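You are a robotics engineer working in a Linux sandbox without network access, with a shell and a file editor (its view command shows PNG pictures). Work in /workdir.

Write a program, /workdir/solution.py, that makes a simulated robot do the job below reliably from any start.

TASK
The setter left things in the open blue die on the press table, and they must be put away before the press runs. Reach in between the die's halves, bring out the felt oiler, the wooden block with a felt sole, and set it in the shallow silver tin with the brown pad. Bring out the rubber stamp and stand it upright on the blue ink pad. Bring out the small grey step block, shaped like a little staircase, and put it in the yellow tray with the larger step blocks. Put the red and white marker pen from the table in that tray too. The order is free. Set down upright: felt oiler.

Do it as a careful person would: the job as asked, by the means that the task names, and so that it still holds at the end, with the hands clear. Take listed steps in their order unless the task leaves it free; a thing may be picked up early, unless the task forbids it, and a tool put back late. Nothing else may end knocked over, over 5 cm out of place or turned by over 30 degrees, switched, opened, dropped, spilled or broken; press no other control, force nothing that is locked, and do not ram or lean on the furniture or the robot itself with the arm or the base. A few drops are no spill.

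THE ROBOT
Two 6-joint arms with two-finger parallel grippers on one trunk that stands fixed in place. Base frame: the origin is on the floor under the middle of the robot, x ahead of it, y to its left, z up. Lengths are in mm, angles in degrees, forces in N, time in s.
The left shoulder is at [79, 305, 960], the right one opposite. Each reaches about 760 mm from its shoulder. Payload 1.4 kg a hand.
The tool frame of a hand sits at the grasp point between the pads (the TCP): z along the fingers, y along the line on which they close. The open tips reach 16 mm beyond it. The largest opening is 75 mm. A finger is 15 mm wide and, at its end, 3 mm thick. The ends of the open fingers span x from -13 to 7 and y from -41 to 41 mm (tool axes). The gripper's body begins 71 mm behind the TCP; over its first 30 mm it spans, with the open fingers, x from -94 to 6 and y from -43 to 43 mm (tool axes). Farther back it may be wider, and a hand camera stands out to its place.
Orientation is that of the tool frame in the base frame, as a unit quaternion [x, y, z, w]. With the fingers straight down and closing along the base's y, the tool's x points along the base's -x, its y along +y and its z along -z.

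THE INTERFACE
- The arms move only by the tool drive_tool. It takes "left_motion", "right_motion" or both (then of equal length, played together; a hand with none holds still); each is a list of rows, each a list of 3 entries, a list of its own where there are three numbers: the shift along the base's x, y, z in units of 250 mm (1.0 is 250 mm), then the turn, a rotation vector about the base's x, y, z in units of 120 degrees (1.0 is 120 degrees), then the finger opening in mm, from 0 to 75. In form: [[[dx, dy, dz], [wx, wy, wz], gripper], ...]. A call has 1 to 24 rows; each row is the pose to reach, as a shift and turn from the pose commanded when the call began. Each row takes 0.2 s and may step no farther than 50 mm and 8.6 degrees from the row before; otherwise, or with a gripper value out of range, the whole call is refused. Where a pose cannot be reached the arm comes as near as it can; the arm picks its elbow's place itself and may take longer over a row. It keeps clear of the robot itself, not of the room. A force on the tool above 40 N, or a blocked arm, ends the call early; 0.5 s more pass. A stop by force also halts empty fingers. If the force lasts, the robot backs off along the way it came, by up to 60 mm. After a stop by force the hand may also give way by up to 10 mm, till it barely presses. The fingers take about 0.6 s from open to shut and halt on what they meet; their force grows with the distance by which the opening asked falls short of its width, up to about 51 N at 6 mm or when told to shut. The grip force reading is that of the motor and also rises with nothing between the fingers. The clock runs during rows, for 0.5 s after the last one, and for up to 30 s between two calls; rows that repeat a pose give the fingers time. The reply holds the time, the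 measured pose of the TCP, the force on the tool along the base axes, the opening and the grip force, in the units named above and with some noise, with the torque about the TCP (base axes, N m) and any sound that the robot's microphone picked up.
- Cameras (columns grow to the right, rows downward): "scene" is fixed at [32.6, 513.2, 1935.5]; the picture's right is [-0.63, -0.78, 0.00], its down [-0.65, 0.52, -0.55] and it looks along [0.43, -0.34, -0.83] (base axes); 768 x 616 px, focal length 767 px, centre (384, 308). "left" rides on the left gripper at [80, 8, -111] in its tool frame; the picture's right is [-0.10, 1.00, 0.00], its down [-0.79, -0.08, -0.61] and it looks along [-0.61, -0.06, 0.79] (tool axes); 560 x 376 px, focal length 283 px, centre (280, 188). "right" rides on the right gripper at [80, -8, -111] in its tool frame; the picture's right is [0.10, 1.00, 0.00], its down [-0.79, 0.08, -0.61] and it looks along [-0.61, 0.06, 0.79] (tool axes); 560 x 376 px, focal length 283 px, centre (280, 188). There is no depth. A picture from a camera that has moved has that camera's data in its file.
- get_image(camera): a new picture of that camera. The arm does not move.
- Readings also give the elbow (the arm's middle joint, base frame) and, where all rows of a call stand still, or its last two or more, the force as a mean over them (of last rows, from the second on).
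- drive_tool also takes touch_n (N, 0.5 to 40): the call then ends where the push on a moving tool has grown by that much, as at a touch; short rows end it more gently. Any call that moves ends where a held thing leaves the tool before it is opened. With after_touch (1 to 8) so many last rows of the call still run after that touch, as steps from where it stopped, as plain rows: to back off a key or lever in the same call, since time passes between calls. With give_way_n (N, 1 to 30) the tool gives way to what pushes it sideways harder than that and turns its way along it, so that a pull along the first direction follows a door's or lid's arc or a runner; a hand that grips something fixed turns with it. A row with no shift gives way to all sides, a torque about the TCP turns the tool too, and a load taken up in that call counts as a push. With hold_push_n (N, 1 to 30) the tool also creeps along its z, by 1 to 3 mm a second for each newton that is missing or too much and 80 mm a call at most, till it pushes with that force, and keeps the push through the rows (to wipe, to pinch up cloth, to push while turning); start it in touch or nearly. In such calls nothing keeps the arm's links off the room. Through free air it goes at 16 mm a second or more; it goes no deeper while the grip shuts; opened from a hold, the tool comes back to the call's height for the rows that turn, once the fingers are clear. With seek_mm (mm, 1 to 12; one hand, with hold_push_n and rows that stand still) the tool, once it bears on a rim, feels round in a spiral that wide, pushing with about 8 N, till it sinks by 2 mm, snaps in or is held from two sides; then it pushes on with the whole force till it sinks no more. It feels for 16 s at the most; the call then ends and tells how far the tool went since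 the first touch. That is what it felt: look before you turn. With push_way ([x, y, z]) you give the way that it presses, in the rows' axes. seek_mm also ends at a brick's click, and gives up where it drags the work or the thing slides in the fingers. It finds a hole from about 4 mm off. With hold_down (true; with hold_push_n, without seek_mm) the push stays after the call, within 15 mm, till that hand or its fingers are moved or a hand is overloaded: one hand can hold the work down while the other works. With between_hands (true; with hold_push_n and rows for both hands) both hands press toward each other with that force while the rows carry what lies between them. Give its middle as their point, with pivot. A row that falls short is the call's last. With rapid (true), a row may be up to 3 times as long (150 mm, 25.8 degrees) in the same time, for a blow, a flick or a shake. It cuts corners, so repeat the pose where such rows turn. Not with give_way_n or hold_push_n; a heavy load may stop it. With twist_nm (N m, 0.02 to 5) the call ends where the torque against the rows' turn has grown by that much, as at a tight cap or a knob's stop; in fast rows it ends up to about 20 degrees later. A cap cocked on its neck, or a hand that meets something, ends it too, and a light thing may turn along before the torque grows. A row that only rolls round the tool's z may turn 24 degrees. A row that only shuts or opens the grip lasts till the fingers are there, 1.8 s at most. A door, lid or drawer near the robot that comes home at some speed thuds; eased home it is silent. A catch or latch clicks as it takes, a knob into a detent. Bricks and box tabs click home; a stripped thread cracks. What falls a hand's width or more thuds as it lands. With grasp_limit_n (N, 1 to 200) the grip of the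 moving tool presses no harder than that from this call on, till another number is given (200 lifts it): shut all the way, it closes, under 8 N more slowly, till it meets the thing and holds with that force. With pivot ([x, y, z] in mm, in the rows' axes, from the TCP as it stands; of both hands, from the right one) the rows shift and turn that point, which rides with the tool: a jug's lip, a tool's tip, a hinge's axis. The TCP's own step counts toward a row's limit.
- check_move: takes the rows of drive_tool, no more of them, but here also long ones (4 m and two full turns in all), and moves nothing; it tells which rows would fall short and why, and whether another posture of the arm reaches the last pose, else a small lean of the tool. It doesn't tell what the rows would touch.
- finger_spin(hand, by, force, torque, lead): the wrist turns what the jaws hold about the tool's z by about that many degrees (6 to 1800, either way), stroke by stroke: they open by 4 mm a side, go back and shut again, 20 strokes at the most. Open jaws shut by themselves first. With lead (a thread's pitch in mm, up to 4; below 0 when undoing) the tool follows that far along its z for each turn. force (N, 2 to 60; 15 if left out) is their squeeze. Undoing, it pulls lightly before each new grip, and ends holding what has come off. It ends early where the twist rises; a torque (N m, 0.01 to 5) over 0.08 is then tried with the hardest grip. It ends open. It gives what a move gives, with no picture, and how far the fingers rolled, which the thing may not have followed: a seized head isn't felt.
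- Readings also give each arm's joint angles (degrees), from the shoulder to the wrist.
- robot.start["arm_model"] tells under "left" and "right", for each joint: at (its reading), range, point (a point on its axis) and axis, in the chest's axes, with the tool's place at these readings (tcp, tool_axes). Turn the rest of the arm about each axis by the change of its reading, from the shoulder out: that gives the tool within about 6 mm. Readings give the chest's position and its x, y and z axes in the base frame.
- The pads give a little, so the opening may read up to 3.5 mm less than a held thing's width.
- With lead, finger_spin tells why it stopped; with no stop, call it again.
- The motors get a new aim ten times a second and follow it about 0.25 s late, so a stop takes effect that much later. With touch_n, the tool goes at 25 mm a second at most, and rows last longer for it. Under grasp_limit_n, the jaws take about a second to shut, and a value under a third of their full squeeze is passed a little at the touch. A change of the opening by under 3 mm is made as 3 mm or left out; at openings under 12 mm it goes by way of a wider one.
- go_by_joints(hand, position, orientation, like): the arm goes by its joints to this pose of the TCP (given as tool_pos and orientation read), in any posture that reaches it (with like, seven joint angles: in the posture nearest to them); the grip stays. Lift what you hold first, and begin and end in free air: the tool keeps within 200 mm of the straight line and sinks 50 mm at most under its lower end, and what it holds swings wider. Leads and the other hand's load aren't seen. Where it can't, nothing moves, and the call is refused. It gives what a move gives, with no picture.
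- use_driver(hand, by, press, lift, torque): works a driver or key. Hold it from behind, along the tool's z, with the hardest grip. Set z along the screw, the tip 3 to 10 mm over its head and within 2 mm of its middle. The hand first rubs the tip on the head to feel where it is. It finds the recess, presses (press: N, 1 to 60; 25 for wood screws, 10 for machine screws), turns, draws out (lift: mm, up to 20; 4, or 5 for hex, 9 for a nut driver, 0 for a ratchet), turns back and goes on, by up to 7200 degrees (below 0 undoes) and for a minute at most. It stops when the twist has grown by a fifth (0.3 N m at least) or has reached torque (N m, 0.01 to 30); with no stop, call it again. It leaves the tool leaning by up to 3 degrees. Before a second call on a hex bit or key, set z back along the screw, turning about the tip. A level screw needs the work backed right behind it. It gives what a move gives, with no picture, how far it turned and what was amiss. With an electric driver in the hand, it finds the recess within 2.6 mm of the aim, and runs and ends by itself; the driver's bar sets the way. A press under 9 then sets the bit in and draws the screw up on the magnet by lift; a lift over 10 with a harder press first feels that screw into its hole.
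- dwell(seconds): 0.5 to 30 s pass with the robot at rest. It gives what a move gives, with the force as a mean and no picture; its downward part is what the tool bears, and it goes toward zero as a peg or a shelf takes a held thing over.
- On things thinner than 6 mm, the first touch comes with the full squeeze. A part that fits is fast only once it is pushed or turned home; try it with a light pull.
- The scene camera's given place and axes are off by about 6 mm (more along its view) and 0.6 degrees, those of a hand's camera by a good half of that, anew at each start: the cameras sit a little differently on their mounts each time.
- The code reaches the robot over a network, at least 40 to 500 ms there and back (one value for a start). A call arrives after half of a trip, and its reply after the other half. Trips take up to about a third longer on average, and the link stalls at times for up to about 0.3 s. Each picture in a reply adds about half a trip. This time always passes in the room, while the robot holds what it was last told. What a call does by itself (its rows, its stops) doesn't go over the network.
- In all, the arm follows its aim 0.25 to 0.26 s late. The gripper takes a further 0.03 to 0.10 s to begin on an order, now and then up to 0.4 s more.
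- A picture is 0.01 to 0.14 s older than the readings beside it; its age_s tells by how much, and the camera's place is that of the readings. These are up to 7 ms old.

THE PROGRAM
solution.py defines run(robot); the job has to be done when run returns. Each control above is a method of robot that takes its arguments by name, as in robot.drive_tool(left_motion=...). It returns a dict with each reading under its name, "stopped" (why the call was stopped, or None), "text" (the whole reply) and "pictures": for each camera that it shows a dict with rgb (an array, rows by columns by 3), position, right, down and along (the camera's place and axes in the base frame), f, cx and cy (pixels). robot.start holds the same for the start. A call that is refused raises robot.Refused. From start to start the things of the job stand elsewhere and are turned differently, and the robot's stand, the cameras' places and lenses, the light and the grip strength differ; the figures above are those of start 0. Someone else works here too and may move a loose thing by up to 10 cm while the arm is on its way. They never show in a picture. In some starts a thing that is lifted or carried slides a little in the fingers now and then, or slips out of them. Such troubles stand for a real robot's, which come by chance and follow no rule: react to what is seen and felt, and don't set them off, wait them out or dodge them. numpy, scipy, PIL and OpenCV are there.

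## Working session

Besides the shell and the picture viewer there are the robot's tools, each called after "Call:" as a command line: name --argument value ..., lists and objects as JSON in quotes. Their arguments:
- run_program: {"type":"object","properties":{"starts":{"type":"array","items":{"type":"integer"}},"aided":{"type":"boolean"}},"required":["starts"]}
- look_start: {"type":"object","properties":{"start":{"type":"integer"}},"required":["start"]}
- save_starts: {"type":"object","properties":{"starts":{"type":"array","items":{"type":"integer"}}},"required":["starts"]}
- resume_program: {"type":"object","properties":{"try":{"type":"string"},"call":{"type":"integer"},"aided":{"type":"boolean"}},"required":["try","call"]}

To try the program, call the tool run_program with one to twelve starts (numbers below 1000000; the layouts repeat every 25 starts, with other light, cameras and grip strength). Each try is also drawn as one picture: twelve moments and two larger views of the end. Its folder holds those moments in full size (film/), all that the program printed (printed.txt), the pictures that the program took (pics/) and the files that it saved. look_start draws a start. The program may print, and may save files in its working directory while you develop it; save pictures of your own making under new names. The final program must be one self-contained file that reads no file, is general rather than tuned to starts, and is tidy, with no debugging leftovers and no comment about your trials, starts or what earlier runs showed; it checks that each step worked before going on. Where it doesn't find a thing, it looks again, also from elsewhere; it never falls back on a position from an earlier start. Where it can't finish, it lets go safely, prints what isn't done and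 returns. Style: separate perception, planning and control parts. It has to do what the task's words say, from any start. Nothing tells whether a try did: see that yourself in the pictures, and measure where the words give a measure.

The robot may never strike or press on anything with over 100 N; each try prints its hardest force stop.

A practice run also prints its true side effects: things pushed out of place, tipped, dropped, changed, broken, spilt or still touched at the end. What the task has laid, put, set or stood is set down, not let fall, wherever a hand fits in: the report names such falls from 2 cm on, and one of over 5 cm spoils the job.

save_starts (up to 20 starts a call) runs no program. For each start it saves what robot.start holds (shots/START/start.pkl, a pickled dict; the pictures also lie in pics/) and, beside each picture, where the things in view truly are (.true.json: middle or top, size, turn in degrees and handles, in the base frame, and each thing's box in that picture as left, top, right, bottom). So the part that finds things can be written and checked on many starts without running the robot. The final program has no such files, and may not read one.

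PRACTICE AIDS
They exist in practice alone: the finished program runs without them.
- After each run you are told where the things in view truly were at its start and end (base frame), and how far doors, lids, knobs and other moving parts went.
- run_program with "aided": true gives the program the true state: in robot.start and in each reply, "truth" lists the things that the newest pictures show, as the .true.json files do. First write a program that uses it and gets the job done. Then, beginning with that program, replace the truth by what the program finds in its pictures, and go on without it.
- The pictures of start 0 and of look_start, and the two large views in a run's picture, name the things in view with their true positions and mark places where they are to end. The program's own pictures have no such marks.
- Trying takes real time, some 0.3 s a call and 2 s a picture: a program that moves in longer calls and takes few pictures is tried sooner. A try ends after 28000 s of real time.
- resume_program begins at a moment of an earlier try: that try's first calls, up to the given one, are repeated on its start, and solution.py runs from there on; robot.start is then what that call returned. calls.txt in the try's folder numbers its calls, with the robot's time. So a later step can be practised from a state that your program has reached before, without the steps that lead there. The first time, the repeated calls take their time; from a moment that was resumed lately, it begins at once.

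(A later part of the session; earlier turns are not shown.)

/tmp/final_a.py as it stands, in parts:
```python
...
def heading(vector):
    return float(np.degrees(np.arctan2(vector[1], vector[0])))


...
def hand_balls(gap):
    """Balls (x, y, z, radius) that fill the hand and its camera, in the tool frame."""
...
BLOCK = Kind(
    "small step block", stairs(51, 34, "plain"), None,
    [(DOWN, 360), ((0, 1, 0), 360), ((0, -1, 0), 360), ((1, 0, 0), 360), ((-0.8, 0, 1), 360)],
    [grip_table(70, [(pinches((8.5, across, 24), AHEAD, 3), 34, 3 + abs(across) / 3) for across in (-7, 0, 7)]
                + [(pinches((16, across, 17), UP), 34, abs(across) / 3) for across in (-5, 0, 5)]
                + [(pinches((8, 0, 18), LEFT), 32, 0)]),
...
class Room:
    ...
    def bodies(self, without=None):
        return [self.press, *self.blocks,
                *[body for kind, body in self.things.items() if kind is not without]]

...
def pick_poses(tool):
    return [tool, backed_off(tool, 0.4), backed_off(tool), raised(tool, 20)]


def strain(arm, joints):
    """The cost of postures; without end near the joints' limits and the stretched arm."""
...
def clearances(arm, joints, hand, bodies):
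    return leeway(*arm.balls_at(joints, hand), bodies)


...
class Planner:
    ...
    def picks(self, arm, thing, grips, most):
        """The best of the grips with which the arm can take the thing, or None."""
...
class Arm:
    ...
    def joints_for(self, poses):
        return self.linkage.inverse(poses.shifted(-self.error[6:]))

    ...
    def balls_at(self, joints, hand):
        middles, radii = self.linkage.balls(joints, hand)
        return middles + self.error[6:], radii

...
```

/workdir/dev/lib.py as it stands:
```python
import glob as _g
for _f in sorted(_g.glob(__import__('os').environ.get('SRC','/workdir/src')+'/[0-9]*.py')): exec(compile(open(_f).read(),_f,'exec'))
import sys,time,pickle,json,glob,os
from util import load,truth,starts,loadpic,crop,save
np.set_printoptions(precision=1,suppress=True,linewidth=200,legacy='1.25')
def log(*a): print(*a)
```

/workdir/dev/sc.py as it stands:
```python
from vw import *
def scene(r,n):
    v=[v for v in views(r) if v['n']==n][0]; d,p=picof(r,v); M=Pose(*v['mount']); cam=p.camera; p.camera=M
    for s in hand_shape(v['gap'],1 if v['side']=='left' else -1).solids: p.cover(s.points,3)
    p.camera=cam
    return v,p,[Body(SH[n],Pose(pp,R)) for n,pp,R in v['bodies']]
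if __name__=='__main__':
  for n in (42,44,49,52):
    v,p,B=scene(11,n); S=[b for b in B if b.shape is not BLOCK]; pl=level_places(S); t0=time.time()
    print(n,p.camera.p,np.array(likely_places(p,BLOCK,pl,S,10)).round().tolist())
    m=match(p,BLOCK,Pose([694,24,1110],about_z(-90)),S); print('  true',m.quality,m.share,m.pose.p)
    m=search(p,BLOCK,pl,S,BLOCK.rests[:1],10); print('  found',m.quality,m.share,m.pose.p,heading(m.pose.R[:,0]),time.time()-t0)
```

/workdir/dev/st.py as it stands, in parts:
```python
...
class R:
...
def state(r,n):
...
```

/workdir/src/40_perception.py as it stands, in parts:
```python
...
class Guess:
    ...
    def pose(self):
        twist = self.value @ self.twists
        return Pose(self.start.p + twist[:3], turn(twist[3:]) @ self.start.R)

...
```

```bash
cd /workdir; sed -n 30,52p src/50_planning.py; cat dev/st.py dev/tp.py; cat src/20_models.py
```

```text
    return Pose(tool.p + share * (26 * UP - 60 * tool.R[..., 2]),
                tool.R @ turns(LEFT, 12 * min(share, 1) * levelness(tool) * low))


def raised(tool, height):
    """The pose to which a thing is lifted; a level hand tips up and back, which needs no more reach."""
    tip = levelness(tool) * height
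    return Pose(tool.p + height * UP - 0.3 * tip[..., None] * tool.R[..., 2], tool.R @ turns(LEFT, -tip / 7))


def pick_poses(tool):
    return [tool, backed_off(tool, 0.4), backed_off(tool), raised(tool, 20)]


def strain(arm, joints):
    """The cost of postures; without end near the joints' limits and the stretched arm."""
    joints = joints - arm.error[:6]
    margin = np.minimum(joints - arm.linkage.low, arm.linkage.high - joints)
    base, _, elbow, _, swing, roll = np.moveaxis(joints, -1, 0)
    fine = (margin.min(-1) > 3) & (elbow > 27) & (np.abs(swing - 90) < 66) & (np.abs(base) < 110)
    cost = (3 * np.exp(-margin.clip(0) / 7).sum(-1) + 6 * np.exp((27 - elbow) / 9)
            + ((swing - 90) / 40) ** 2 + (roll / 110) ** 2)
    return np.where(fine, cost, np.inf)
# planner state from a recorded view
from sc import *
import re
class R:
    def __init__(s,d): s.start=d
def errors(r):
    E={}
    for l in open(rundir(r)+'/log.txt'):
        m=re.match(r'\[(\d+) \d+s\]\s+view (\w+) \w+ err \[([^]]*)\]',l)
        if m: E[int(m[1])]=(m[2],np.array(m[3].split(),float))
    return E
def state(r,n):
    s=int(rundir(r).split('start')[-1]); d=load(s if os.path.exists(f'/workdir/shots/{s}') else s%25); arms=[Arm(R(d),h) for h in('left','right')]
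    V=views(r); v=[v for v in V if v['n']==n][0]; B=[Body(SH[k],Pose(p,Rm)) for k,p,Rm in v['bodies']]
    room=Room(B[0])
    for b in B[1:]:
        if b.shape is LARGE_BLOCK: room.blocks.append(b)
        else: room.things[b.shape]=b
    for a in arms:
        a.mount=Pose([80,8*a.mirror,-111],np.array([[-.098*a.mirror,-.787,-.609],[.995,-.078*a.mirror,-.06*a.mirror],[0,-.612,.791]]))
        for k,(side,e) in errors(r).items():
            if k<=n and side==a.side: a.error=e
        if a.side==v['side']:
            a.mount=Pose(*v['mount']); a.reading=a.joints_for(Pose(*v['camera'])@a.mount.inverse())-a.error[:6]; a.gap=v['gap']
            if v['held']: a.held=Body(SH[v['held'][0]],Pose(*v['held'][1:]))
    return room,arms,Planner(room,arms)
def lean(T): return np.degrees(np.arccos(-T.R[...,2,2])).round()
from ts import *
class R:
    def __init__(s,d): s.start=d
def setup(s):
    d=load(s); arms=[Arm(R(d),h) for h in('left','right')]; T=truth(s)
    st=[t for t in T if t['name']=='rubber stamp'][0]['centre']
    room=Room(Body(PRESS,Pose([st[0]-90,st[1],900])))
    for t in T:
        if 'centre' not in t: continue
        if t['name'] in KINDS: room.things[KINDS[t['name']]]=Body(KINDS[t['name']],tpose(t))
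        if t['name']=='large step block': room.blocks.append(Body(LARGE_BLOCK,tpose(t)))
    for k,dy,dx in((OILER,100,-3),(BLOCK,-110,0)): room.things[k]=Body(k,Pose([st[0]+dx,st[1]+dy,1110],about_z(-90)))
    for a in arms: a.mount=Pose([80,8*a.mirror,-111],np.array([[-.098*a.mirror,-.787,-.609],[.995,-.078*a.mirror,-.06*a.mirror],[0,-.612,.791]]))
    return room,arms,Planner(room,arms)
def lean(T): return round(np.degrees(np.arccos(-T.R[2,2])))
if __name__=='__main__':
  for s in eval(sys.argv[1]):
    room,arms,pl=setup(s); print('start',s,room.press.pose.p,len(room.blocks))
    for k in CARRIED:
        if k not in room.things or HOMES[k] not in room.things: print('  ',k.name,'unknown'); continue
        for step in range(3):
            t0=time.time(); g=pl.goals(k,HOMES[k]); th=room.things[k]
            for stops in range(2):
                for tier,gg in enumerate(g):
                    m=pl.first_move(th,k.grips[0],[gg],stops)
                    if m: break
                if m: break
            if not m: print('  ',k.name,'NONE',[len(x.poses) for x in g],[bool(pl.picks(a,th,k.grips[0],5)) for a in arms],f'{time.time()-t0:.0f}s'); break
            a,b=th.pose@m.grip.pose,m.place@m.grip.pose
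            print('  ',k.name.split()[-1],stops,'tier',tier,m.arm.side,f'{m.cost:.0f}','lean',lean(a),lean(b),'to',m.place.p.round(),m.arm.joints_for(a).round()[2:],m.arm.joints_for(b).round()[2:],f'{time.time()-t0:.0f}s',flush=True)
            room.things[k]=Body(k,m.place)
            if not stops: break

# ----------------------------------------------------------------------------
# Models: the shapes of the press, the loose things and the hand
# ----------------------------------------------------------------------------

TABLE_HEIGHT = 900.0
TABLE_EDGE = -303.0
DIE_HEIGHT = 210.0
SLOTS = (-780, -592, -404, -214, 152, 340, 528, 716)
SLOT_WIDTH = 28.0
FULL_OPENING = 75.0


def press_shape():
    """The press; its origin is on the table, under the front face of the die."""
    solids = [
        box((TABLE_EDGE, 700), (-1100, 1100), (-600, 0)),
        box((TABLE_EDGE, TABLE_EDGE + 0.5), (-800, 800), (-0.5, 0), "plain"),
        box((TABLE_EDGE - 35, TABLE_EDGE), (-1100, 1100), (-600, -60)),
        box((-12, 480), (-360, 300), (0, 20)),
        box((5, 455), (-178, 210), (20, 120)),
        box((0, 460), (-250, 250), (120, 159), "teal", creases=True),
        box((55.5, 405), (-183, 183), (159, DIE_HEIGHT), "plain", creases=True),
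        box((108, 356), (-64, 64), (388, 447.5), "plain", creases=True),
        box((0, 460), (-250, 250), (448, 486), "teal", creases=True),
        box((15, 445), (-235, 235), (486, 580)),
        box((-72, 600), (-600, 600), (580, 1000)),
        box((-5, 60), (280, 465), (0, 75)),
    ]
    solids += [box((TABLE_EDGE + 2, -15), (y - SLOT_WIDTH / 2, y + SLOT_WIDTH / 2), (-1, 0.2),
                   "black") for y in SLOTS]
    for side in (-1, 1):
        solids += [
            box((5, 56), (side * 67, side * 140), (159, 208.3), "teal", creases=True),
            box((108, 356), (side * 64, side * 130.5), (388, 447.5), "teal", creases=True),
            lathe([(159, 26), (197, 26), (208, 17)], "plain", (34.5, side * 207.5, 0)),
            lathe([(349, 16.4), (400, 16.4), (448, 14)], "plain", (35, side * 207.5, 0)),
            lathe([(349, 15), (400, 15), (448, 13)], "plain", (425, side * 207.5, 0)),
            box((81, 92), (side * 143, side * 153), (210, 220)),
        ]
    return Shape("press", solids, spacing=4.0)


def stand_shape():
    """The robot's own base plate and its camera pole."""
    return Shape("stand", [box((-120, 150), (-430, 430), (800, 893)),
                           box((-160, 10), (-50, 50), (893, 1600))])


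def hand_shape(gap, mirror):
    """What the hand's camera sees of its gripper; mirror is 1 on the left, -1 on the right."""
    solids = [box((-94, 6), (-46, 46), (-101, -70)),
              box((-4, 6), (mirror * (gap / 2 - 36), mirror * (gap / 2 + 24)), (-72, -63))]
    tip = [(6, 0, 16), (6, 2, 15), (-1, 0, 16), (-1, 2, 15)]
    knee = [(9, 0, -12), (6, 8, -12), (-21, 0, -12), (-21, 8, -12)]
    root = [(15, 0, -66), (6, 25, -50), (6, 25, -66), (-58, 0, -66), (-58, 25, -66)]
    solids += [Solid((np.array(part) + (0, gap / 2, 0)) * (1, side, 1))
               for side in (-1, 1) for part in (tip + knee, knee + root)]
    return Shape("hand", solids)


# the edges of the open left gripper that its camera sees
FINGER_LINES = np.array([
    [(-3.6, -36.5, 11.7), (-44.2, -36.5, -46.0)], [(-4.6, 36.3, 12.6), (-40.2, 37.5, -31.1)],
    [(6.5, -40.0, 14.4), (5.2, -46.1, -12.4)], [(5.6, 40.1, 13.8), (5.6, 44.1, -8.9)],
    [(5.3, -46.9, -14.3), (5.8, -61.0, -49.0)], [(5.4, 45.1, -12.4), (5.9, 58.3, -45.0)],
    [(5.1, -37.7, 9.5), (5.2, -42.4, -60.4)], [(5.3, 38.9, 9.6), (5.4, 40.9, -60.4)],
    [(5.6, -63.0, -61.2), (-12.0, -59.8, -67.7)], [(5.8, 6.5, -63.5), (5.5, 26.3, -63.3)],
])


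def hand_balls(gap):
    """Balls (x, y, z, radius) that fill the hand and its camera, in the tool frame."""
    rows = ((14, 2, -3), (5, 2.5, -12), (-5, 3.5, -24), (-17, 5, -38),
            (-30, 7, -52), (-44, 10, -70), (-59, 12, -82))
    balls = [(x, side * (gap / 2 + r), z, r) for z, r, far in rows for side in (-1, 1)
             for x in np.linspace(7 - r, far, 2 + int(-far / 22))]
    balls += [(x, y, -90, 21) for x in (-14, -44, -74) for y in (-26, 0, 26)]
    balls += [(-44, 0, z, 31) for z in (-125, -165)]
    balls += [(x, 0, -120, 12) for x in (0, 20, 40, 60)]
    return np.array(balls + [(88, side * 8, -122, 22) for side in (-1, 1)], float)


def stairs(length, height, paint):
    tread, rise = length / 6, height / 5
    return [box((k * tread - length / 2, length / 2), (-16, 16), (k * rise, (k + 1) * rise),
                paint, creases=True) for k in range(5)]


def pinches(point, axis, step=5.0):
    """Tool poses at a point that close along the axis, from all the way round."""
    axis = unit(np.array(axis, float))
    ahead = unit(np.cross(axis, np.cross(-UP if abs(axis[2]) < 1 else AHEAD, axis)))
    first = np.array([np.c_[np.cross(way, ahead), way, ahead] for way in (axis, -axis)])
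    return Pose.joined([Pose(point, turns(axis, np.arange(0, 360, step)) @ R) for R in first])


def side_pinches(point, axis):
    """Finely graded, shallow grips from the side, for a thing at the end of the arm's reach."""
    poses = pinches(point, axis, 2.5)
    return poses[np.abs(poses.R[:, 2, 2]) < 0.2] @ Pose((0, 0, -5))


def low_pinches(along, lean, radius, opening):
    """Grips across a rod that lies along x, with the lower fingertip just on the table."""
    poses = pinches((along, 0, radius), turns(AHEAD, lean)[1])
    poses = poses[poses.R[:, 2, 2] < -0.75]
    tips = hand_balls(opening)[:8]
    sunk = (tips[:, 3] - poses.outward(tips[:, :3])[..., 2]).max(1) + 1
    return poses.shifted((sunk / poses.R[:, 2, 2])[:, None] * poses.R[..., 2])


# Grips in a thing's frame: where the open tool goes, where it is once the thing has settled
# between the fingers, the width there, a cost, and how far the fingers are open.
Grips = namedtuple("Grips", "poses holds widths costs opening")


def chosen_grips(grips, chosen):
    return Grips(*[column[chosen] for column in grips[:-1]], grips.opening)


def grip_table(opening, sets, tilts=(0,), yaws=(0,), backs=(0,)):
    """Grips from sets of (tool poses, width, cost), each also askew and shallower by the given amounts."""
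    poses = Pose.joined([each[0] for each in sets])[:, None]
    widths, costs = (np.concatenate([[each[k]] * len(each[0]) for each in sets]) for k in (1, 2))
    tilt, yaw, back = grid(tilts, yaws, backs).T
    retreat = Pose(-back[:, None] * UP)
    return Grips(Pose.joined([poses @ Pose(R=turns(AHEAD, tilt) @ about_z(yaw)) @ retreat]),
                 Pose.joined([poses @ retreat]), widths.repeat(len(back)),
                 np.add.outer(costs, (np.abs(tilt) + np.abs(yaw)) / 4 + back / 2).ravel(), opening)


class Kind(Shape):
    """A loose thing: its shape, the ways it can lie and the ways it can be gripped.

    key is the paint, if any, that gives its first solid away. soles are the directions that
    can point down, each with the turn after which the thing looks the same again.
    grips holds the usual ones, then those for a thing that lies in a tight place.
    """

    def __init__(self, name, solids, key, soles, grips=(), squeeze=40.0):
        super().__init__(name, solids)
        self.key, self.squeeze = key, squeeze
        self.rests = [(self.resting_on(sole), period) for sole, period in soles]
        skin = np.vstack([self.corners, self.points])
        self.skin = skin[np.unique(skin // 9, axis=0, return_index=True)[1]]
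        self.grips = [chosen_grips(table, self._fitting(table)) for table in grips]

    def _fitting(self, grips):
        """Which grips keep the open hand clear of the thing itself."""
        body = Body(self, Pose())
        return np.all([body.distance(grips.poses.outward(ball[:3])) > ball[3] + 3
                       for ball in hand_balls(grips.opening)], axis=0)

    def resting_on(self, sole):
        """The pose in which the thing lies on the origin with that direction down."""
        sole = unit(np.array(sole, float))
        axis = unit(np.cross(sole, -UP)) if abs(sole[2]) < 1 else AHEAD
        R = turns(axis, np.degrees(np.arccos(-sole[2])))
        return Pose([*-(R @ self.middle)[:2], -(self.corners @ R[2]).min()], R)


DOWN = (0, 0, -1)
PRESS = press_shape()
STAND = Body(stand_shape(), Pose())
ASKEW = {"tilts": (-15, 0, 15), "yaws": (-20, 0, 20), "backs": (0, 6)}
OILER = Kind(
    "felt oiler",
    [box((-30, 30), (-22.5, 22.5), (0, 18.3), "tan", 3),
     box((-30, 30), (-22.5, 22.5), (18.3, 46), "tan", 4)],
    "tan", [(DOWN, 180), ((0, 1, 0), 360), ((1, 0, 0), 360), ((0, 0, 1), 180)],
    [grip_table(FULL_OPENING, [(pinches((0, 0, 23), UP), 46, 6)] + [
        grip for axis, width, cost in ((AHEAD, 60, 2), (LEFT, 45, 0)) for grip in (
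            (pinches((0, 0, 24), axis), width, cost), (pinches((0, 0, 30), axis), width, cost + 2.5),
            (side_pinches((0, 0, 33), axis), width, cost + 4.5))]),
     grip_table(72, [(pinches((0, 0, 23), axis, 10), width, 0)
                     for axis, width in ((AHEAD, 60), (LEFT, 45), (UP, 46))], **ASKEW)])
STAMP = Kind(
    "rubber stamp",
    [lathe([(32, 6), (55, 15.4), (62, 16.5), (68, 15.3), (74, 10.5), (77.5, 3)], "tan"),
     lathe([(12, 8.6), (42, 7.2)], "tan"),
     box((-30.5, 30.5), (-15.5, 15.5), (4, 16), "tan", creases=True),
     box((-29, 29), (-14, 14), (0, 6), "plain")],
    "tan", [(DOWN, 180), ((0, 1, 0), 360), ((1, 0, 0.31), 360)],
    [grip_table(68, [(pinches((0, 0, 58), about_z(angle)[0]), 32, 0) for angle in range(0, 180, 15)]
                + [(side_pinches((0, 0, 61), about_z(angle)[0]), 32, 2) for angle in range(0, 180, 5)]),
     grip_table(50, [(pinches((0, 0, 59), about_z(angle)[0], 10), 32, 0) for angle in range(0, 180, 10)],
                backs=(0, 3, 6))])
BLOCK = Kind(
    "small step block", stairs(51, 34, "plain"), None,
    [(DOWN, 360), ((0, 1, 0), 360), ((0, -1, 0), 360), ((1, 0, 0), 360), ((-0.8, 0, 1), 360)],
    [grip_table(70, [(pinches((8.5, across, 24), AHEAD, 3), 34, 3 + abs(across) / 3) for across in (-7, 0, 7)]
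                + [(pinches((16, across, 17), UP), 34, abs(across) / 3) for across in (-5, 0, 5)]
                + [(pinches((8, 0, 18), LEFT), 32, 0)]),
     grip_table(62, [(pinches(point, axis, 10), width, 0) for across in (-7, 0, 7)
                     for point, axis, width in (((6, across, 22), AHEAD, 38), ((16, across, 17), UP, 34))]
                + [(pinches((along, 0, height), LEFT, 10), 32, 0)
                   for along, height in ((8, 18), (14, 24), (0, 9), (16, 10))], **ASKEW)],
    squeeze=200.0)
PEN = Kind(
    "marker pen",
    [lathe([(20, 10), (64, 10), (67.5, 8)], "red", (0, 0, 9), axis=0),
     lathe([(-60, 9), (20, 9)], "white", (0, 0, 9), axis=0),
     lathe([(-67.5, 8.5), (-60, 8.5)], "red", (0, 0, 9), axis=0)],
    "red", [(DOWN, 360)],
    [grip_table(opening, [(low_pinches(along, lean, 9, opening), 18, (lean / 10) ** 2 + abs(along) / 10)
                          for lean in range(-most, most + 1, 5) for along in range(-most, most + 1, 15)])
     for opening, most in ((38, 30), (30, 45))],
    squeeze=30.0)
TIN = Kind(
    "oil tin",
    [box((-56.4, 56.4), (-40.8, 40.8), (0, 10.5), "tan"),
     *walls((60, 45), (60, 45), (0, 16), 2, "plain", 8)],
    "tan", [(DOWN, 180)])
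INK_PAD = Kind(
    "ink pad",
    [box((-48, 48), (-29, 29), (13, 14), "blue"),
     box((-55, 55), (-36, 36), (0, 13), "plain"),
     box((-55, 55), (37, 108), (0, 9), "plain")],
    "blue", [(DOWN, 360)])
TRAY = Kind(
    "yellow tray",
    [box((-76, 76), (-106, 106), (0, 4)),
     *walls((77, 107), (80, 110), (0, 75), 4, "yellow", 10)],
    "yellow", [(DOWN, 180)])
LARGE_BLOCK = Kind("large step block", stairs(60, 40, "grey"), "grey", [(DOWN, 360)])
CARRIED = (BLOCK, PEN, OILER, STAMP)
IN_DIE = (BLOCK, OILER, STAMP)
LOOSE = (TRAY, INK_PAD, TIN, PEN, OILER, STAMP, BLOCK)
```

```bash
cd /workdir; cat src/30_kinematics.py; cat dev/vw.py; cat runs/023_start246/printed.txt | tail -30
```

```text
# ----------------------------------------------------------------------------
# Kinematics of one arm
# ----------------------------------------------------------------------------

JOINTS = [0, 1, 3, 4, 5, 6]


class Linkage:
    """An arm with an upright first joint, three parallel ones and a two-joint wrist."""

    def __init__(self, model, chest):
        self.zero = np.array(model["at"])[JOINTS]
        self.low, self.high = np.array(model["range"])[JOINTS].T
        self.points = chest.outward(np.array(model["point"])[JOINTS])
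        self.axes = unit(np.array(model["axis"])[JOINTS] @ chest.R.T)
        tool_axes = Rotation.from_matrix(np.array(model["tool_axes"]).T).as_matrix()
        self.tool = chest @ Pose(model["tcp"], tool_axes)
        self.wrist = self.points[4] + self.axes[4] * ((self.points[5] - self.points[4]) @ self.axes[4])

    def links(self, joints):
        """How each link has moved from where it is at the model's readings."""
        motions, motion = [], Pose()
        for k, (point, axis) in enumerate(zip(self.points, self.axes)):
            R = turns(axis, joints[..., k] - self.zero[k])
            motion = motion @ Pose(point - R @ point, R)
            motions.append(motion)
        return motions

    def forward(self, joints):
        return self.links(joints)[-1] @ self.tool

    def balls(self, joints, hand):
        """The middles and radii of balls that fill the arm, with those of its hand."""
        _, shoulder, elbow, knuckle, motor, _ = self.points
        parts = [(1, np.linspace(shoulder, elbow, 6), 42), (2, np.linspace(elbow, knuckle, 6), 42),
                 (3, [motor + k * unit(motor - self.wrist) for k in (8, 40)], 35),
                 (5, self.tool.outward(hand[:, :3]), hand[:, 3])]
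        links = self.links(joints)
        return (np.concatenate([links[k].outward(middles) for k, middles, _ in parts], axis=-2),
                np.concatenate([np.broadcast_to(radii, len(middles)) for _, middles, radii in parts]))

    def twists(self, joints, point):
        """The shift of a point of the tool, and its turn, for a degree of each joint."""
        links = self.links(joints)
        axes = np.array([link.R @ axis for link, axis in zip(links, self.axes)])
        origins = np.array([link.outward(origin) for link, origin in zip(links, self.points)])
        return np.c_[np.radians(np.cross(axes, point - origins)), axes]

    def inverse(self, poses):
        """The joint angles for tool poses, elbow up; NaN where they are out of reach."""
        base, shoulder, elbow, knuckle = self.points[:4]
        upright, hinge, _, _, swing, roll = self.axes
        motion = poses @ self.tool.inverse()
        wrist = motion.outward(self.wrist) - base
        first = angle_about(upright, self.wrist - base, wrist)
        undo = turns(upright, -first)
        R, wrist = undo @ motion.R, rotated(undo, wrist) + base

        along, across = hinge @ roll, hinge @ np.cross(swing, roll)
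        aside = (R @ roll) @ hinge / np.hypot(along, across)
        fifth = np.degrees(np.arcsin(aside.clip(-1, 1)) * np.sign(across) - np.arctan(along / across))
        pitch = angle_about(hinge, turns(swing, fifth) @ roll, R @ roll)
        sixth = angle_about(roll, hinge @ R, turns(swing, -fifth) @ hinge)

        span = wrist - turns(hinge, pitch) @ (self.wrist - knuckle) - shoulder
        upper, fore = elbow - shoulder, knuckle - elbow
        cosine = ((span ** 2).sum(-1) - upper @ upper - fore @ fore) / (
            2 * np.linalg.norm(upper) * np.linalg.norm(fore))
        bend = np.degrees(np.arccos(np.where(np.abs(cosine) < 1, cosine, np.nan)))
        third = bend - angle_about(hinge, upper, fore)
        second = angle_about(hinge, upper + turns(hinge, third) @ fore, span)
        change = np.stack([first, second, third, pitch - second - third, fifth, sixth], -1)
        middle = (self.low + self.high) / 2
        return middle + wrapped(self.zero + change - middle)

# usage: vw.py run n1,n2,.. [cols] [scale] [overlay]
from lib import *
from PIL import Image
SH={k.name:k for k in (*LOOSE,LARGE_BLOCK,PRESS)}
def rundir(r):
    a,_,b=str(r).partition(':'); return glob.glob(f'/workdir/runs/{int(a):03d}_start{b}*')[0]
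def views(r): return pickle.load(open(rundir(r)+('/replay.pkl' if os.environ.get('RP') else '/views.pkl'),'rb'))
def handfiles(r): return sorted(f for f in glob.glob(rundir(r)+'/pics/*.png') if not os.path.basename(f).startswith('000'))
def picof(r,v):
    calls=[l for l in open(rundir(r)+'/calls.txt')]
    k=sum('get_image' in l for l in calls if l.split()[0].rstrip(':.').isdigit() and int(l.split()[0].rstrip(':.'))<=v['n'])
    f=handfiles(r)[k-1]; assert v['side'] in f,(f,v['side'])
    d=loadpic(f); p=Picture(d); p.camera=Pose(*v['camera']); return d,p
def draw(r,v,k=1.0,ov=1):
    d,p=picof(r,v); a=((d['rgb']/255.)**.75*255).astype(np.uint8); a=cv2.resize(a,None,fx=k,fy=k,interpolation=cv2.INTER_CUBIC)
    B=[Body(SH[n],Pose(pp,R)) for n,pp,R in v['bodies']]
    if v['held']: B.append(Body(SH[v['held'][0]],p.camera@Pose(*v['mount']).inverse()@Pose(*v['held'][1:])))
    for b in B if ov else []:
        o=Outline.of_shape(p,b.shape,Guess(b.pose),[c for c in B if c is not b],most=400)
        if len(o):
            c=(0,255,0) if b.shape.name in v['seen'] else (255,0,255) if v['held'] and b is B[-1] else (255,160,0)
            for u in o.drawn(p)[1]: cv2.circle(a,tuple(((u+.5)*k).astype(int)),0 if k<1.3 else 1,c,-1)
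    a=np.ascontiguousarray(a[::-1,::-1]); cv2.putText(a,str(v['n']),(5,18),0,.6,(255,255,0)); return a
if __name__=='__main__':
    r=sys.argv[1]; V={v['n']:v for v in views(r)}; ns=eval('['+sys.argv[2]+']'); cols=int(sys.argv[3]) if len(sys.argv)>3 else 2
    k=float(sys.argv[4]) if len(sys.argv)>4 else 1.; ov=int(sys.argv[5]) if len(sys.argv)>5 else 1
    ims=[draw(r,V[n],k,ov) for n in ns]; ims+=[0*ims[0]]*(-len(ims)%cols)
    save(np.vstack([np.hstack(ims[i:i+cols]) for i in range(0,len(ims),cols)]),'/workdir/dev/a.png')
    if not self.put_down(arm, lambda: self.planner.goals(kind, home), look):
           ~~~~~~~~~~~~~^^^^^^^^^^^^^^^^^^^^^^^^^^^^^^^^^^^^^^^^^^^^^^^^^^^
  File "solution.py", line 2193, in put_down
    if self.descend(arm, tool, places.hover) < max(places.drop, allowance):
       ~~~~~~~~~~~~^^^^^^^^^^^^^^^^^^^^^^^^^
  File "solution.py", line 2175, in descend
    arm.ease_off()
    ~~~~~~~~~~~~^^
  File "solution.py", line 1926, in ease_off
    self._drive(shares * -self.lag[0], shares * -self.lag[1])
    ~~~~~~~~~~~^^^^^^^^^^^^^^^^^^^^^^^^^^^^^^^^^^^^^^^^^^^^^^
  File "solution.py", line 1876, in _drive
    reply = self.robot.drive_tool(**{f"{self.side}_motion": rows}, **options)
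  File "solution.py", line 2379, in call
    reply = getattr(s.r, name)(**kw); _S["n"] += 1
    return self._answer()
           ~~~~~~~~~~~~^^
    nap()
    ~~~^^
       ~~~~~~~~~~~~~^^^^^^^^^^^^^^^^^^^^
  File "solution.py", line 2386, in _alarm
    def _alarm(*a): raise _Late()
                    ^^^^^^^^^^^^^
<run_path>._Late

cpu 749.0628874590001 real 2700.062511444092 MB 202
```

```bash
cd /workdir/dev; export OMP_NUM_THREADS=1 OPENBLAS_NUM_THREADS=1; timeout 200 python vw.py 23:246 69,71,85,87 2 1.4 1; cat > /tmp/t1.py <<'E'
import sys; sys.path.insert(0,'/workdir/dev')
from st import *
room,arms,pl=state('23:246',87)
for k,b in room.things.items(): print(k.name,b.pose.p.round(),heading(b.pose.R[:,0]).round(),b.pose.R[2].round(2))
print(room.press.pose.p)
th=room.things[BLOCK]
for g in BLOCK.grips:
    for a in arms:
        t0=time.time()
        p=pl.picks(a,th,g,36)
        print(a.side,len(g.poses),None if not p else (len(p.costs),p.costs.round()[:5]),time.time()-t0)
E
timeout 300 python /tmp/t1.py
```

```text
Traceback (most recent call last):
  File "/tmp/t1.py", line 4, in <module>
    for k,b in room.things.items(): print(k.name,b.pose.p.round(),heading(b.pose.R[:,0]).round(),b.pose.R[2].round(2))
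                                                                  ^^^^^^^^^^^^^^^^^^^^^^^^^^^^
AttributeError: 'float' object has no attribute 'round'
```

View /workdir/dev/a.png

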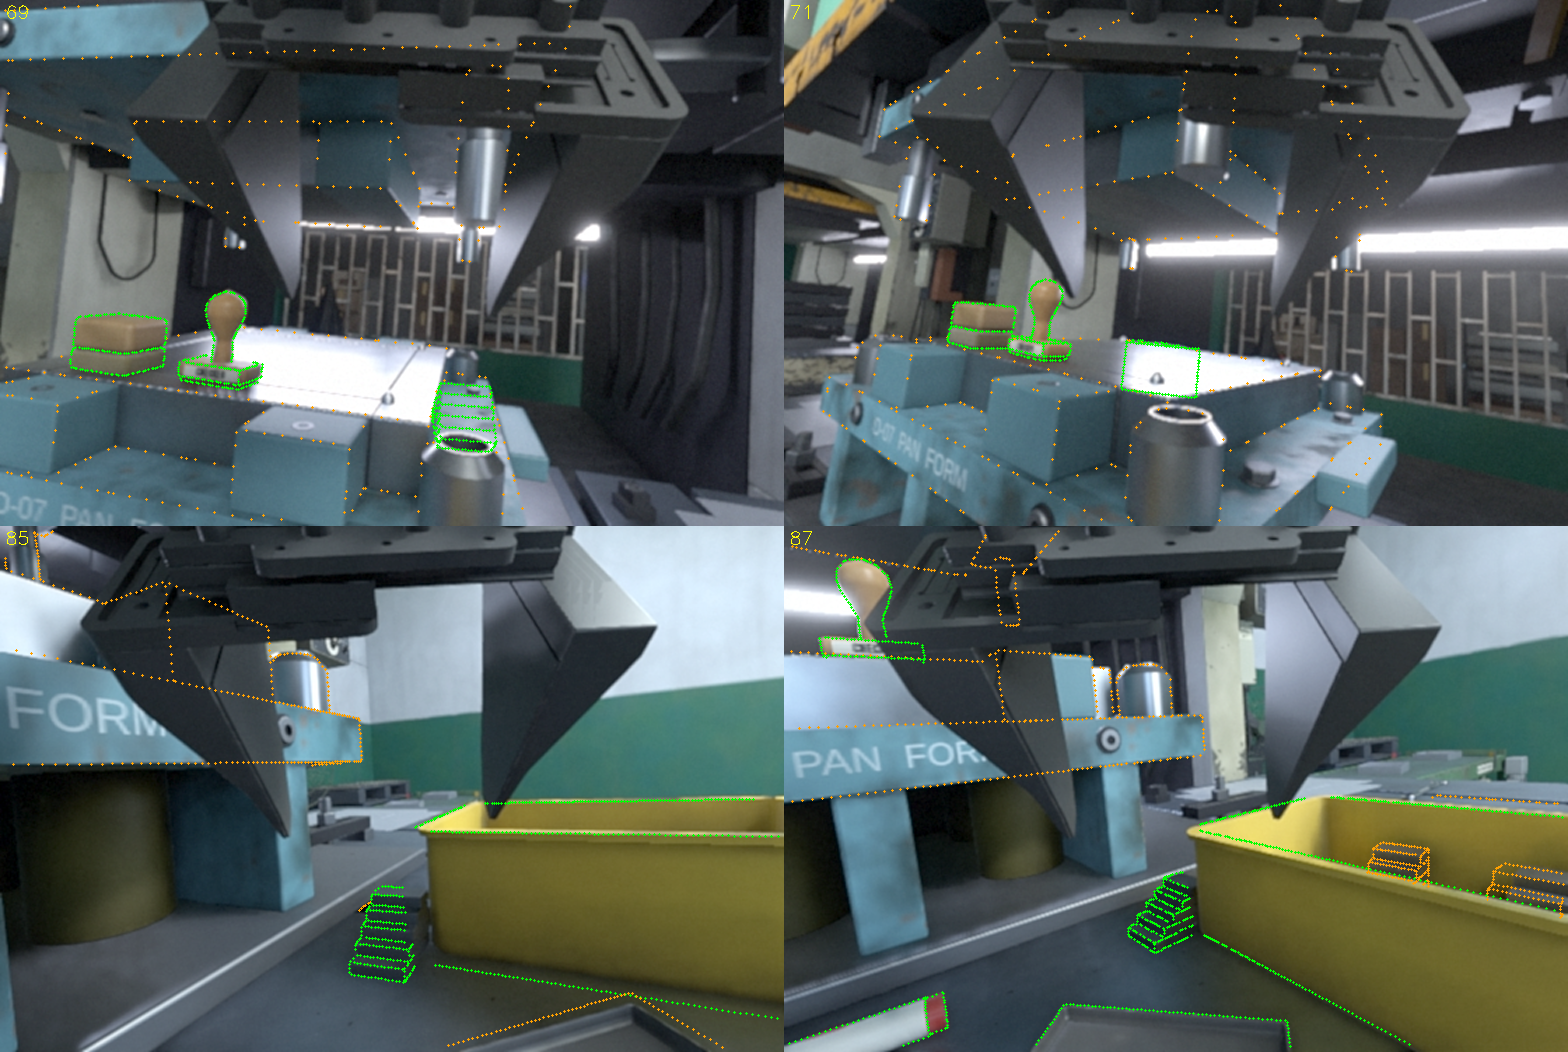

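```bash
cd /workdir/dev; export OMP_NUM_THREADS=1 OPENBLAS_NUM_THREADS=1; cat > /tmp/t1.py <<'E'
import sys; sys.path.insert(0,'/workdir/dev')
from st import *
room,arms,pl=state('23:246',87)
for k,b in room.things.items(): print(k.name,b.pose.p.round(),round(heading(b.pose.R[:,0])),b.pose.R[2].round(2))
print(room.press.pose.p)
th=room.things[BLOCK]
for g in BLOCK.grips:
    for a in arms:
        t0=time.time()
        p=pl.picks(a,th,g,36)
        print(a.side,len(g.poses),None if not p else (len(p.costs),p.costs.round()[:5]),time.time()-t0)
        tools=th.pose@g.poses
        hand=hand_balls(g.opening); bodies=room.bodies(BLOCK)
        res=[]
        for ps in pick_poses(tools):
            J=a.joints_for(ps); s=strain(a,J); ok=np.isfinite(s)
            c=np.full(len(s),-99.); 
            if ok.any(): c[ok]=clearances(a,J[ok],hand,bodies).min(-1)
            res.append(c)
        res=np.array(res); print('  reachable',(res>-99).sum(1),'best each',res.max(1).round(1),'best all',res.min(0).max().round(1))
        for k in np.argsort(-res[0])[:4]:
            J=a.joints_for(tools[k]); 
            if not np.isfinite(J).all(): continue
            sl=clearances(a,J,hand,bodies); m,r=a.balls_at(J,hand); i=sl.argmin()
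            print('    ',res[:,k].round(1),'z',tools.R[k,:,2].round(2),'y',tools.R[k,:,1].round(2),J.round(),'ball',m[i].round(),r[i])
E
timeout 300 python /tmp/t1.py
```

```text
yellow tray [ 404. -306.  901.] 90 [0. 0. 1.]
ink pad [374. -77. 900.] -139 [0. 0. 1.]
oil tin [383.  97. 901.] 90 [0. 0. 1.]
marker pen [531.  -6. 901.] 84 [0. 0. 1.]
felt oiler [ 681.   32. 1110.] 88 [0. 0. 1.]
rubber stamp [ 689.  -75. 1110.] 87 [0. 0. 1.]
small step block [ 524. -217.  900.] -88 [0. 0. 1.]
[593.3 -72.3 900. ]
left 688 None 0.020061016082763672
  reachable [107 123 123 113] best each [-46.2 -35.8 -20.2 -26.2] best all -46.2
     [-46.2 -35.8 -25.8 -27. ] z [1. 0. 0.] y [ 0.  0. -1.] [ 58.  77.  51. -38. 150.  90.] ball [ 470. -229.  870.] 12.0
     [-46.2 -35.8 -21.  -27. ] z [ 1.  -0.1  0. ] y [ 0.  0. -1.] [ 57.  74.  57. -41. 144.  90.] ball [ 471. -224.  870.] 12.0
     [-46.2 -35.8 -24.3 -26.9] z [ 0.6 -0.8  0. ] y [ 0.  0. -1.] [ 42.  70.  66. -46.  79.  90.] ball [ 498. -182.  870.] 12.0
     [-46.2 -35.8 -24.5 -26.2] z [ 0.5 -0.8  0. ] y [ 0.  0. -1.] [ 41.  72.  62. -44.  73.  90.] ball [ 502. -180.  870.] 12.0
right 688 None 0.017688989639282227
  reachable [ 88  67  64 102] best each [-21.1 -24.1 -16.7 -20.3] best all -25.0
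     [-21.1 -99.  -99.  -20.3] z [-0.   0.5 -0.9] y [1. 0. 0.] [-5. 52. 54. 78. 60. 82.] ball [ 501. -334.  959.] 21.0
     [-21.6 -99.  -99.  -20.8] z [-0.   0.6 -0.8] y [1. 0. 0.] [-6. 53. 54. 78. 55. 80.] ball [ 501. -338.  949.] 21.0
     [-24.8 -25.  -16.7 -24. ] z [ 0.8  0.  -0.5] y [-0.  1.  0.] [ 12.  15. 118. -10.  99.   6.] ball [ 381. -237.  917.] 22.0
     [-25.1 -99.  -99.  -99. ] z [-0.   0.8 -0.6] y [1. 0. 0.] [-9. 59. 52. 81. 41. 74.] ball [ 529. -379.  990.] 31.0
left 9622 None 0.08722281455993652
  reachable [719 831 925 849] best each [-19.8   1.1  17.1  -4.8] best all -19.8
     [-19.8 -16.1   8.7 -18.5] z [ 0.6 -0.7 -0.3] y [0.4 0.1 0.9] [ 54.  58.  70. -23.  95. -69.] ball [ 454. -191.  896.] 12.0
     [-19.8 -15.9   9.  -18.3] z [ 0.6 -0.7 -0.3] y [0.4 0.1 0.9] [ 53.  59.  68. -22.  95. -69.] ball [ 461. -191.  896.] 12.0
     [-19.8 -15.7   9.2 -18.1] z [ 0.6 -0.7 -0.3] y [0.4 0.1 0.9] [ 52.  60.  66. -21.  94. -69.] ball [ 468. -191.  896.] 12.0
     [-19.8 -17.3   7.2  -8.7] z [ 0.4 -0.9 -0.3] y [ 0.4 -0.1  0.9] [ 47.  57.  73. -23.  70. -76.] ball [ 472. -172.  896.] 12.0
right 9622 None 0.44187498092651367
  reachable [1350 1108  984 1311] best each [-3.8  7.5 19.5  0.5] best all -4.6
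     [-3.8 -2.3  7.3 -4.6] z [ 0.3 -0.3 -0.9] y [-1.  -0.1 -0.2] [ 23.  42.  67.  63. 114. -73.] ball [ 488. -228.  921.] 3.5
     [-4.2 -3.7  7.9 -5. ] z [ 0.3 -0.2 -0.9] y [-1.  -0.1 -0.2] [ 20.  38.  71.  59. 104. -75.] ball [ 488. -229.  920.] 3.5
     [ -5.3  -3.3 -99.   -6.1] z [ 0.3 -0.5 -0.8] y [-1.  -0.2 -0.2] [ 25.  46.  64.  67. 123. -72.] ball [ 483. -227.  936.] 5.0
     [-5.4 -4.   5.6 -5. ] z [ 0.3 -0.3 -0.9] y [-0.9 -0.4 -0.1] [ 24.  40.  74.  59. 114. -92.] ball [ 491. -231.  917.] 3.5
```

```bash
cd /workdir; ls shots; grep -H "SETBACK" runs/01[5-9]*/log.txt runs/02*/log.txt | sed 's/runs\///; s/\/log.txt:/ /' | cut -c1-130 | awk '{k=$1; $1="";$2="";$3="";$4=""; a[k]=a[k] " |" $0} END{for(k in a) print k, substr(a[k],1,330)}' | sort; ls dev
```

```text
0
1
10
11
12
13
14
15
16
17
18
19
2
20
21
22
23
24
25
26
27
28
29
3
30
32
33
34
35
36
37
38
39
4
5
7
8
9
015_start11  |    the small step block is not where it was |    the small step block is not where it was
015_start18  |    the fingers missed the marker pen |    the marker pen lies otherwise than was planned for
015_start2  |    the small step block lies otherwise than was planned for |    the small step block lies otherwise than was planned for
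016_start17  |    the small step block slipped out of the fingers |    the left arm does not get to its aim |    the ink pad is nowhere to be seen
016_start3  |    the small step block is not where it was |    the small step block is not where it was
016_start36  |    the right arm was stopped (stopped in row 5 (right hand): the arm was blocked; the commanded pose is
016_start8  |    the small step block slipped out of the fingers |    no grip brings the small step block to the yellow tray
018_start17  |    the small step block slipped out of the fingers |    the small step block slipped out of the fingers |    the small step block is nowhere to be seen |    the small step block is nowhere to be seen |    the fingers missed the marker pen |    the left arm was stopped (stopped in row 1 (left hand): the force on the tool passe
018_start8  |    the small step block slipped out of the fingers |    the small step block is nowhere to be seen |    the small step block slipped out of the fingers |    no grip brings the small step block to the yellow tray |    no grip brings the small step block to the yellow tray |    no grip brings the small step block to the yellow 
019_start109  |    the small step block is not where it was |    the felt oiler is not where it was |    the felt oiler lies otherwise than was planned for |    the rubber stamp lies otherwise than was planned for
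019_start112  |    the felt oiler lies otherwise than was planned for
019_start113  |    the fingers missed the felt oiler |    the felt oiler is not where it was |    the felt oiler is not where it was |    the felt oiler is not where it was |    no grip brings the felt oiler to the oil tin |    no grip brings the felt oiler to the oil tin |    the left arm does not get to its aim |    the left arm was stoppe
019_start114  |    the small step block is not where it was |    the small step block is not where it was |    the small step block is not where it was
020_start116  |    the fingers missed the marker pen |    the marker pen is not where it was
020_start119  |    there is no free way for the right arm
020_start124  |    the right arm does not get to its aim
021_start202  |    the fingers missed the marker pen |    the marker pen is not where it was |    the marker pen is not where it was
021_start207  |    the fingers missed the marker pen |    the marker pen lies otherwise than was planned for
021_start212  |    the small step block is not where it was |    the small step block is not where it was |    the small step block is not where it was |    the small step block is not where it was |    the small step block is not where it was
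021_start217  |    the left arm does not get to its aim |    the small step block is not where it was |    the small step block is not where it was
022_start226  |    the fingers missed the marker pen
022_start233  |    the felt oiler slipped out of the fingers
023_start235  |    the fingers missed the marker pen
023_start242  |    there is no free way for the left arm |    the small step block lies otherwise than was planned for |    there is no free way for the left arm
023_start246  |    the small step block slipped out of the fingers |    the small step block slipped out of the fingers |    no grip brings the small step block to the yellow tray |    no grip brings the small step block to the yellow tray |    no grip brings the small step block to the yellow tray |    no grip brings the small step block to
D.json
P.pkl
a.png
b.png
b2.py
b3.py
b4.py
ba.py
bb.py
bench.py
bundle.py
bz.py
cal.py
calib.py
cams.pkl
cd_.py
ctl.py
debug.py
drop.py
e1.py
e2.py
e3.py
e4.py
e5.py
e6.py
ed.py
ed2.py
fing.py
g1.py
g2.py
hue.py
kin.py
lg.sh
lib.py
mc.py
mc2.py
mem.py
mem2.py
mk.sh
mont.py
o1.txt
o2.txt
ov.py
rp.py
s1.py
s2.py
sc.py
slides.py
st.py
strip.py
t.py
t1.txt
t2.txt
tp.py
tri.py
ts.py
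tw.py
up.py
util.py
vw.py
zoom.py
```

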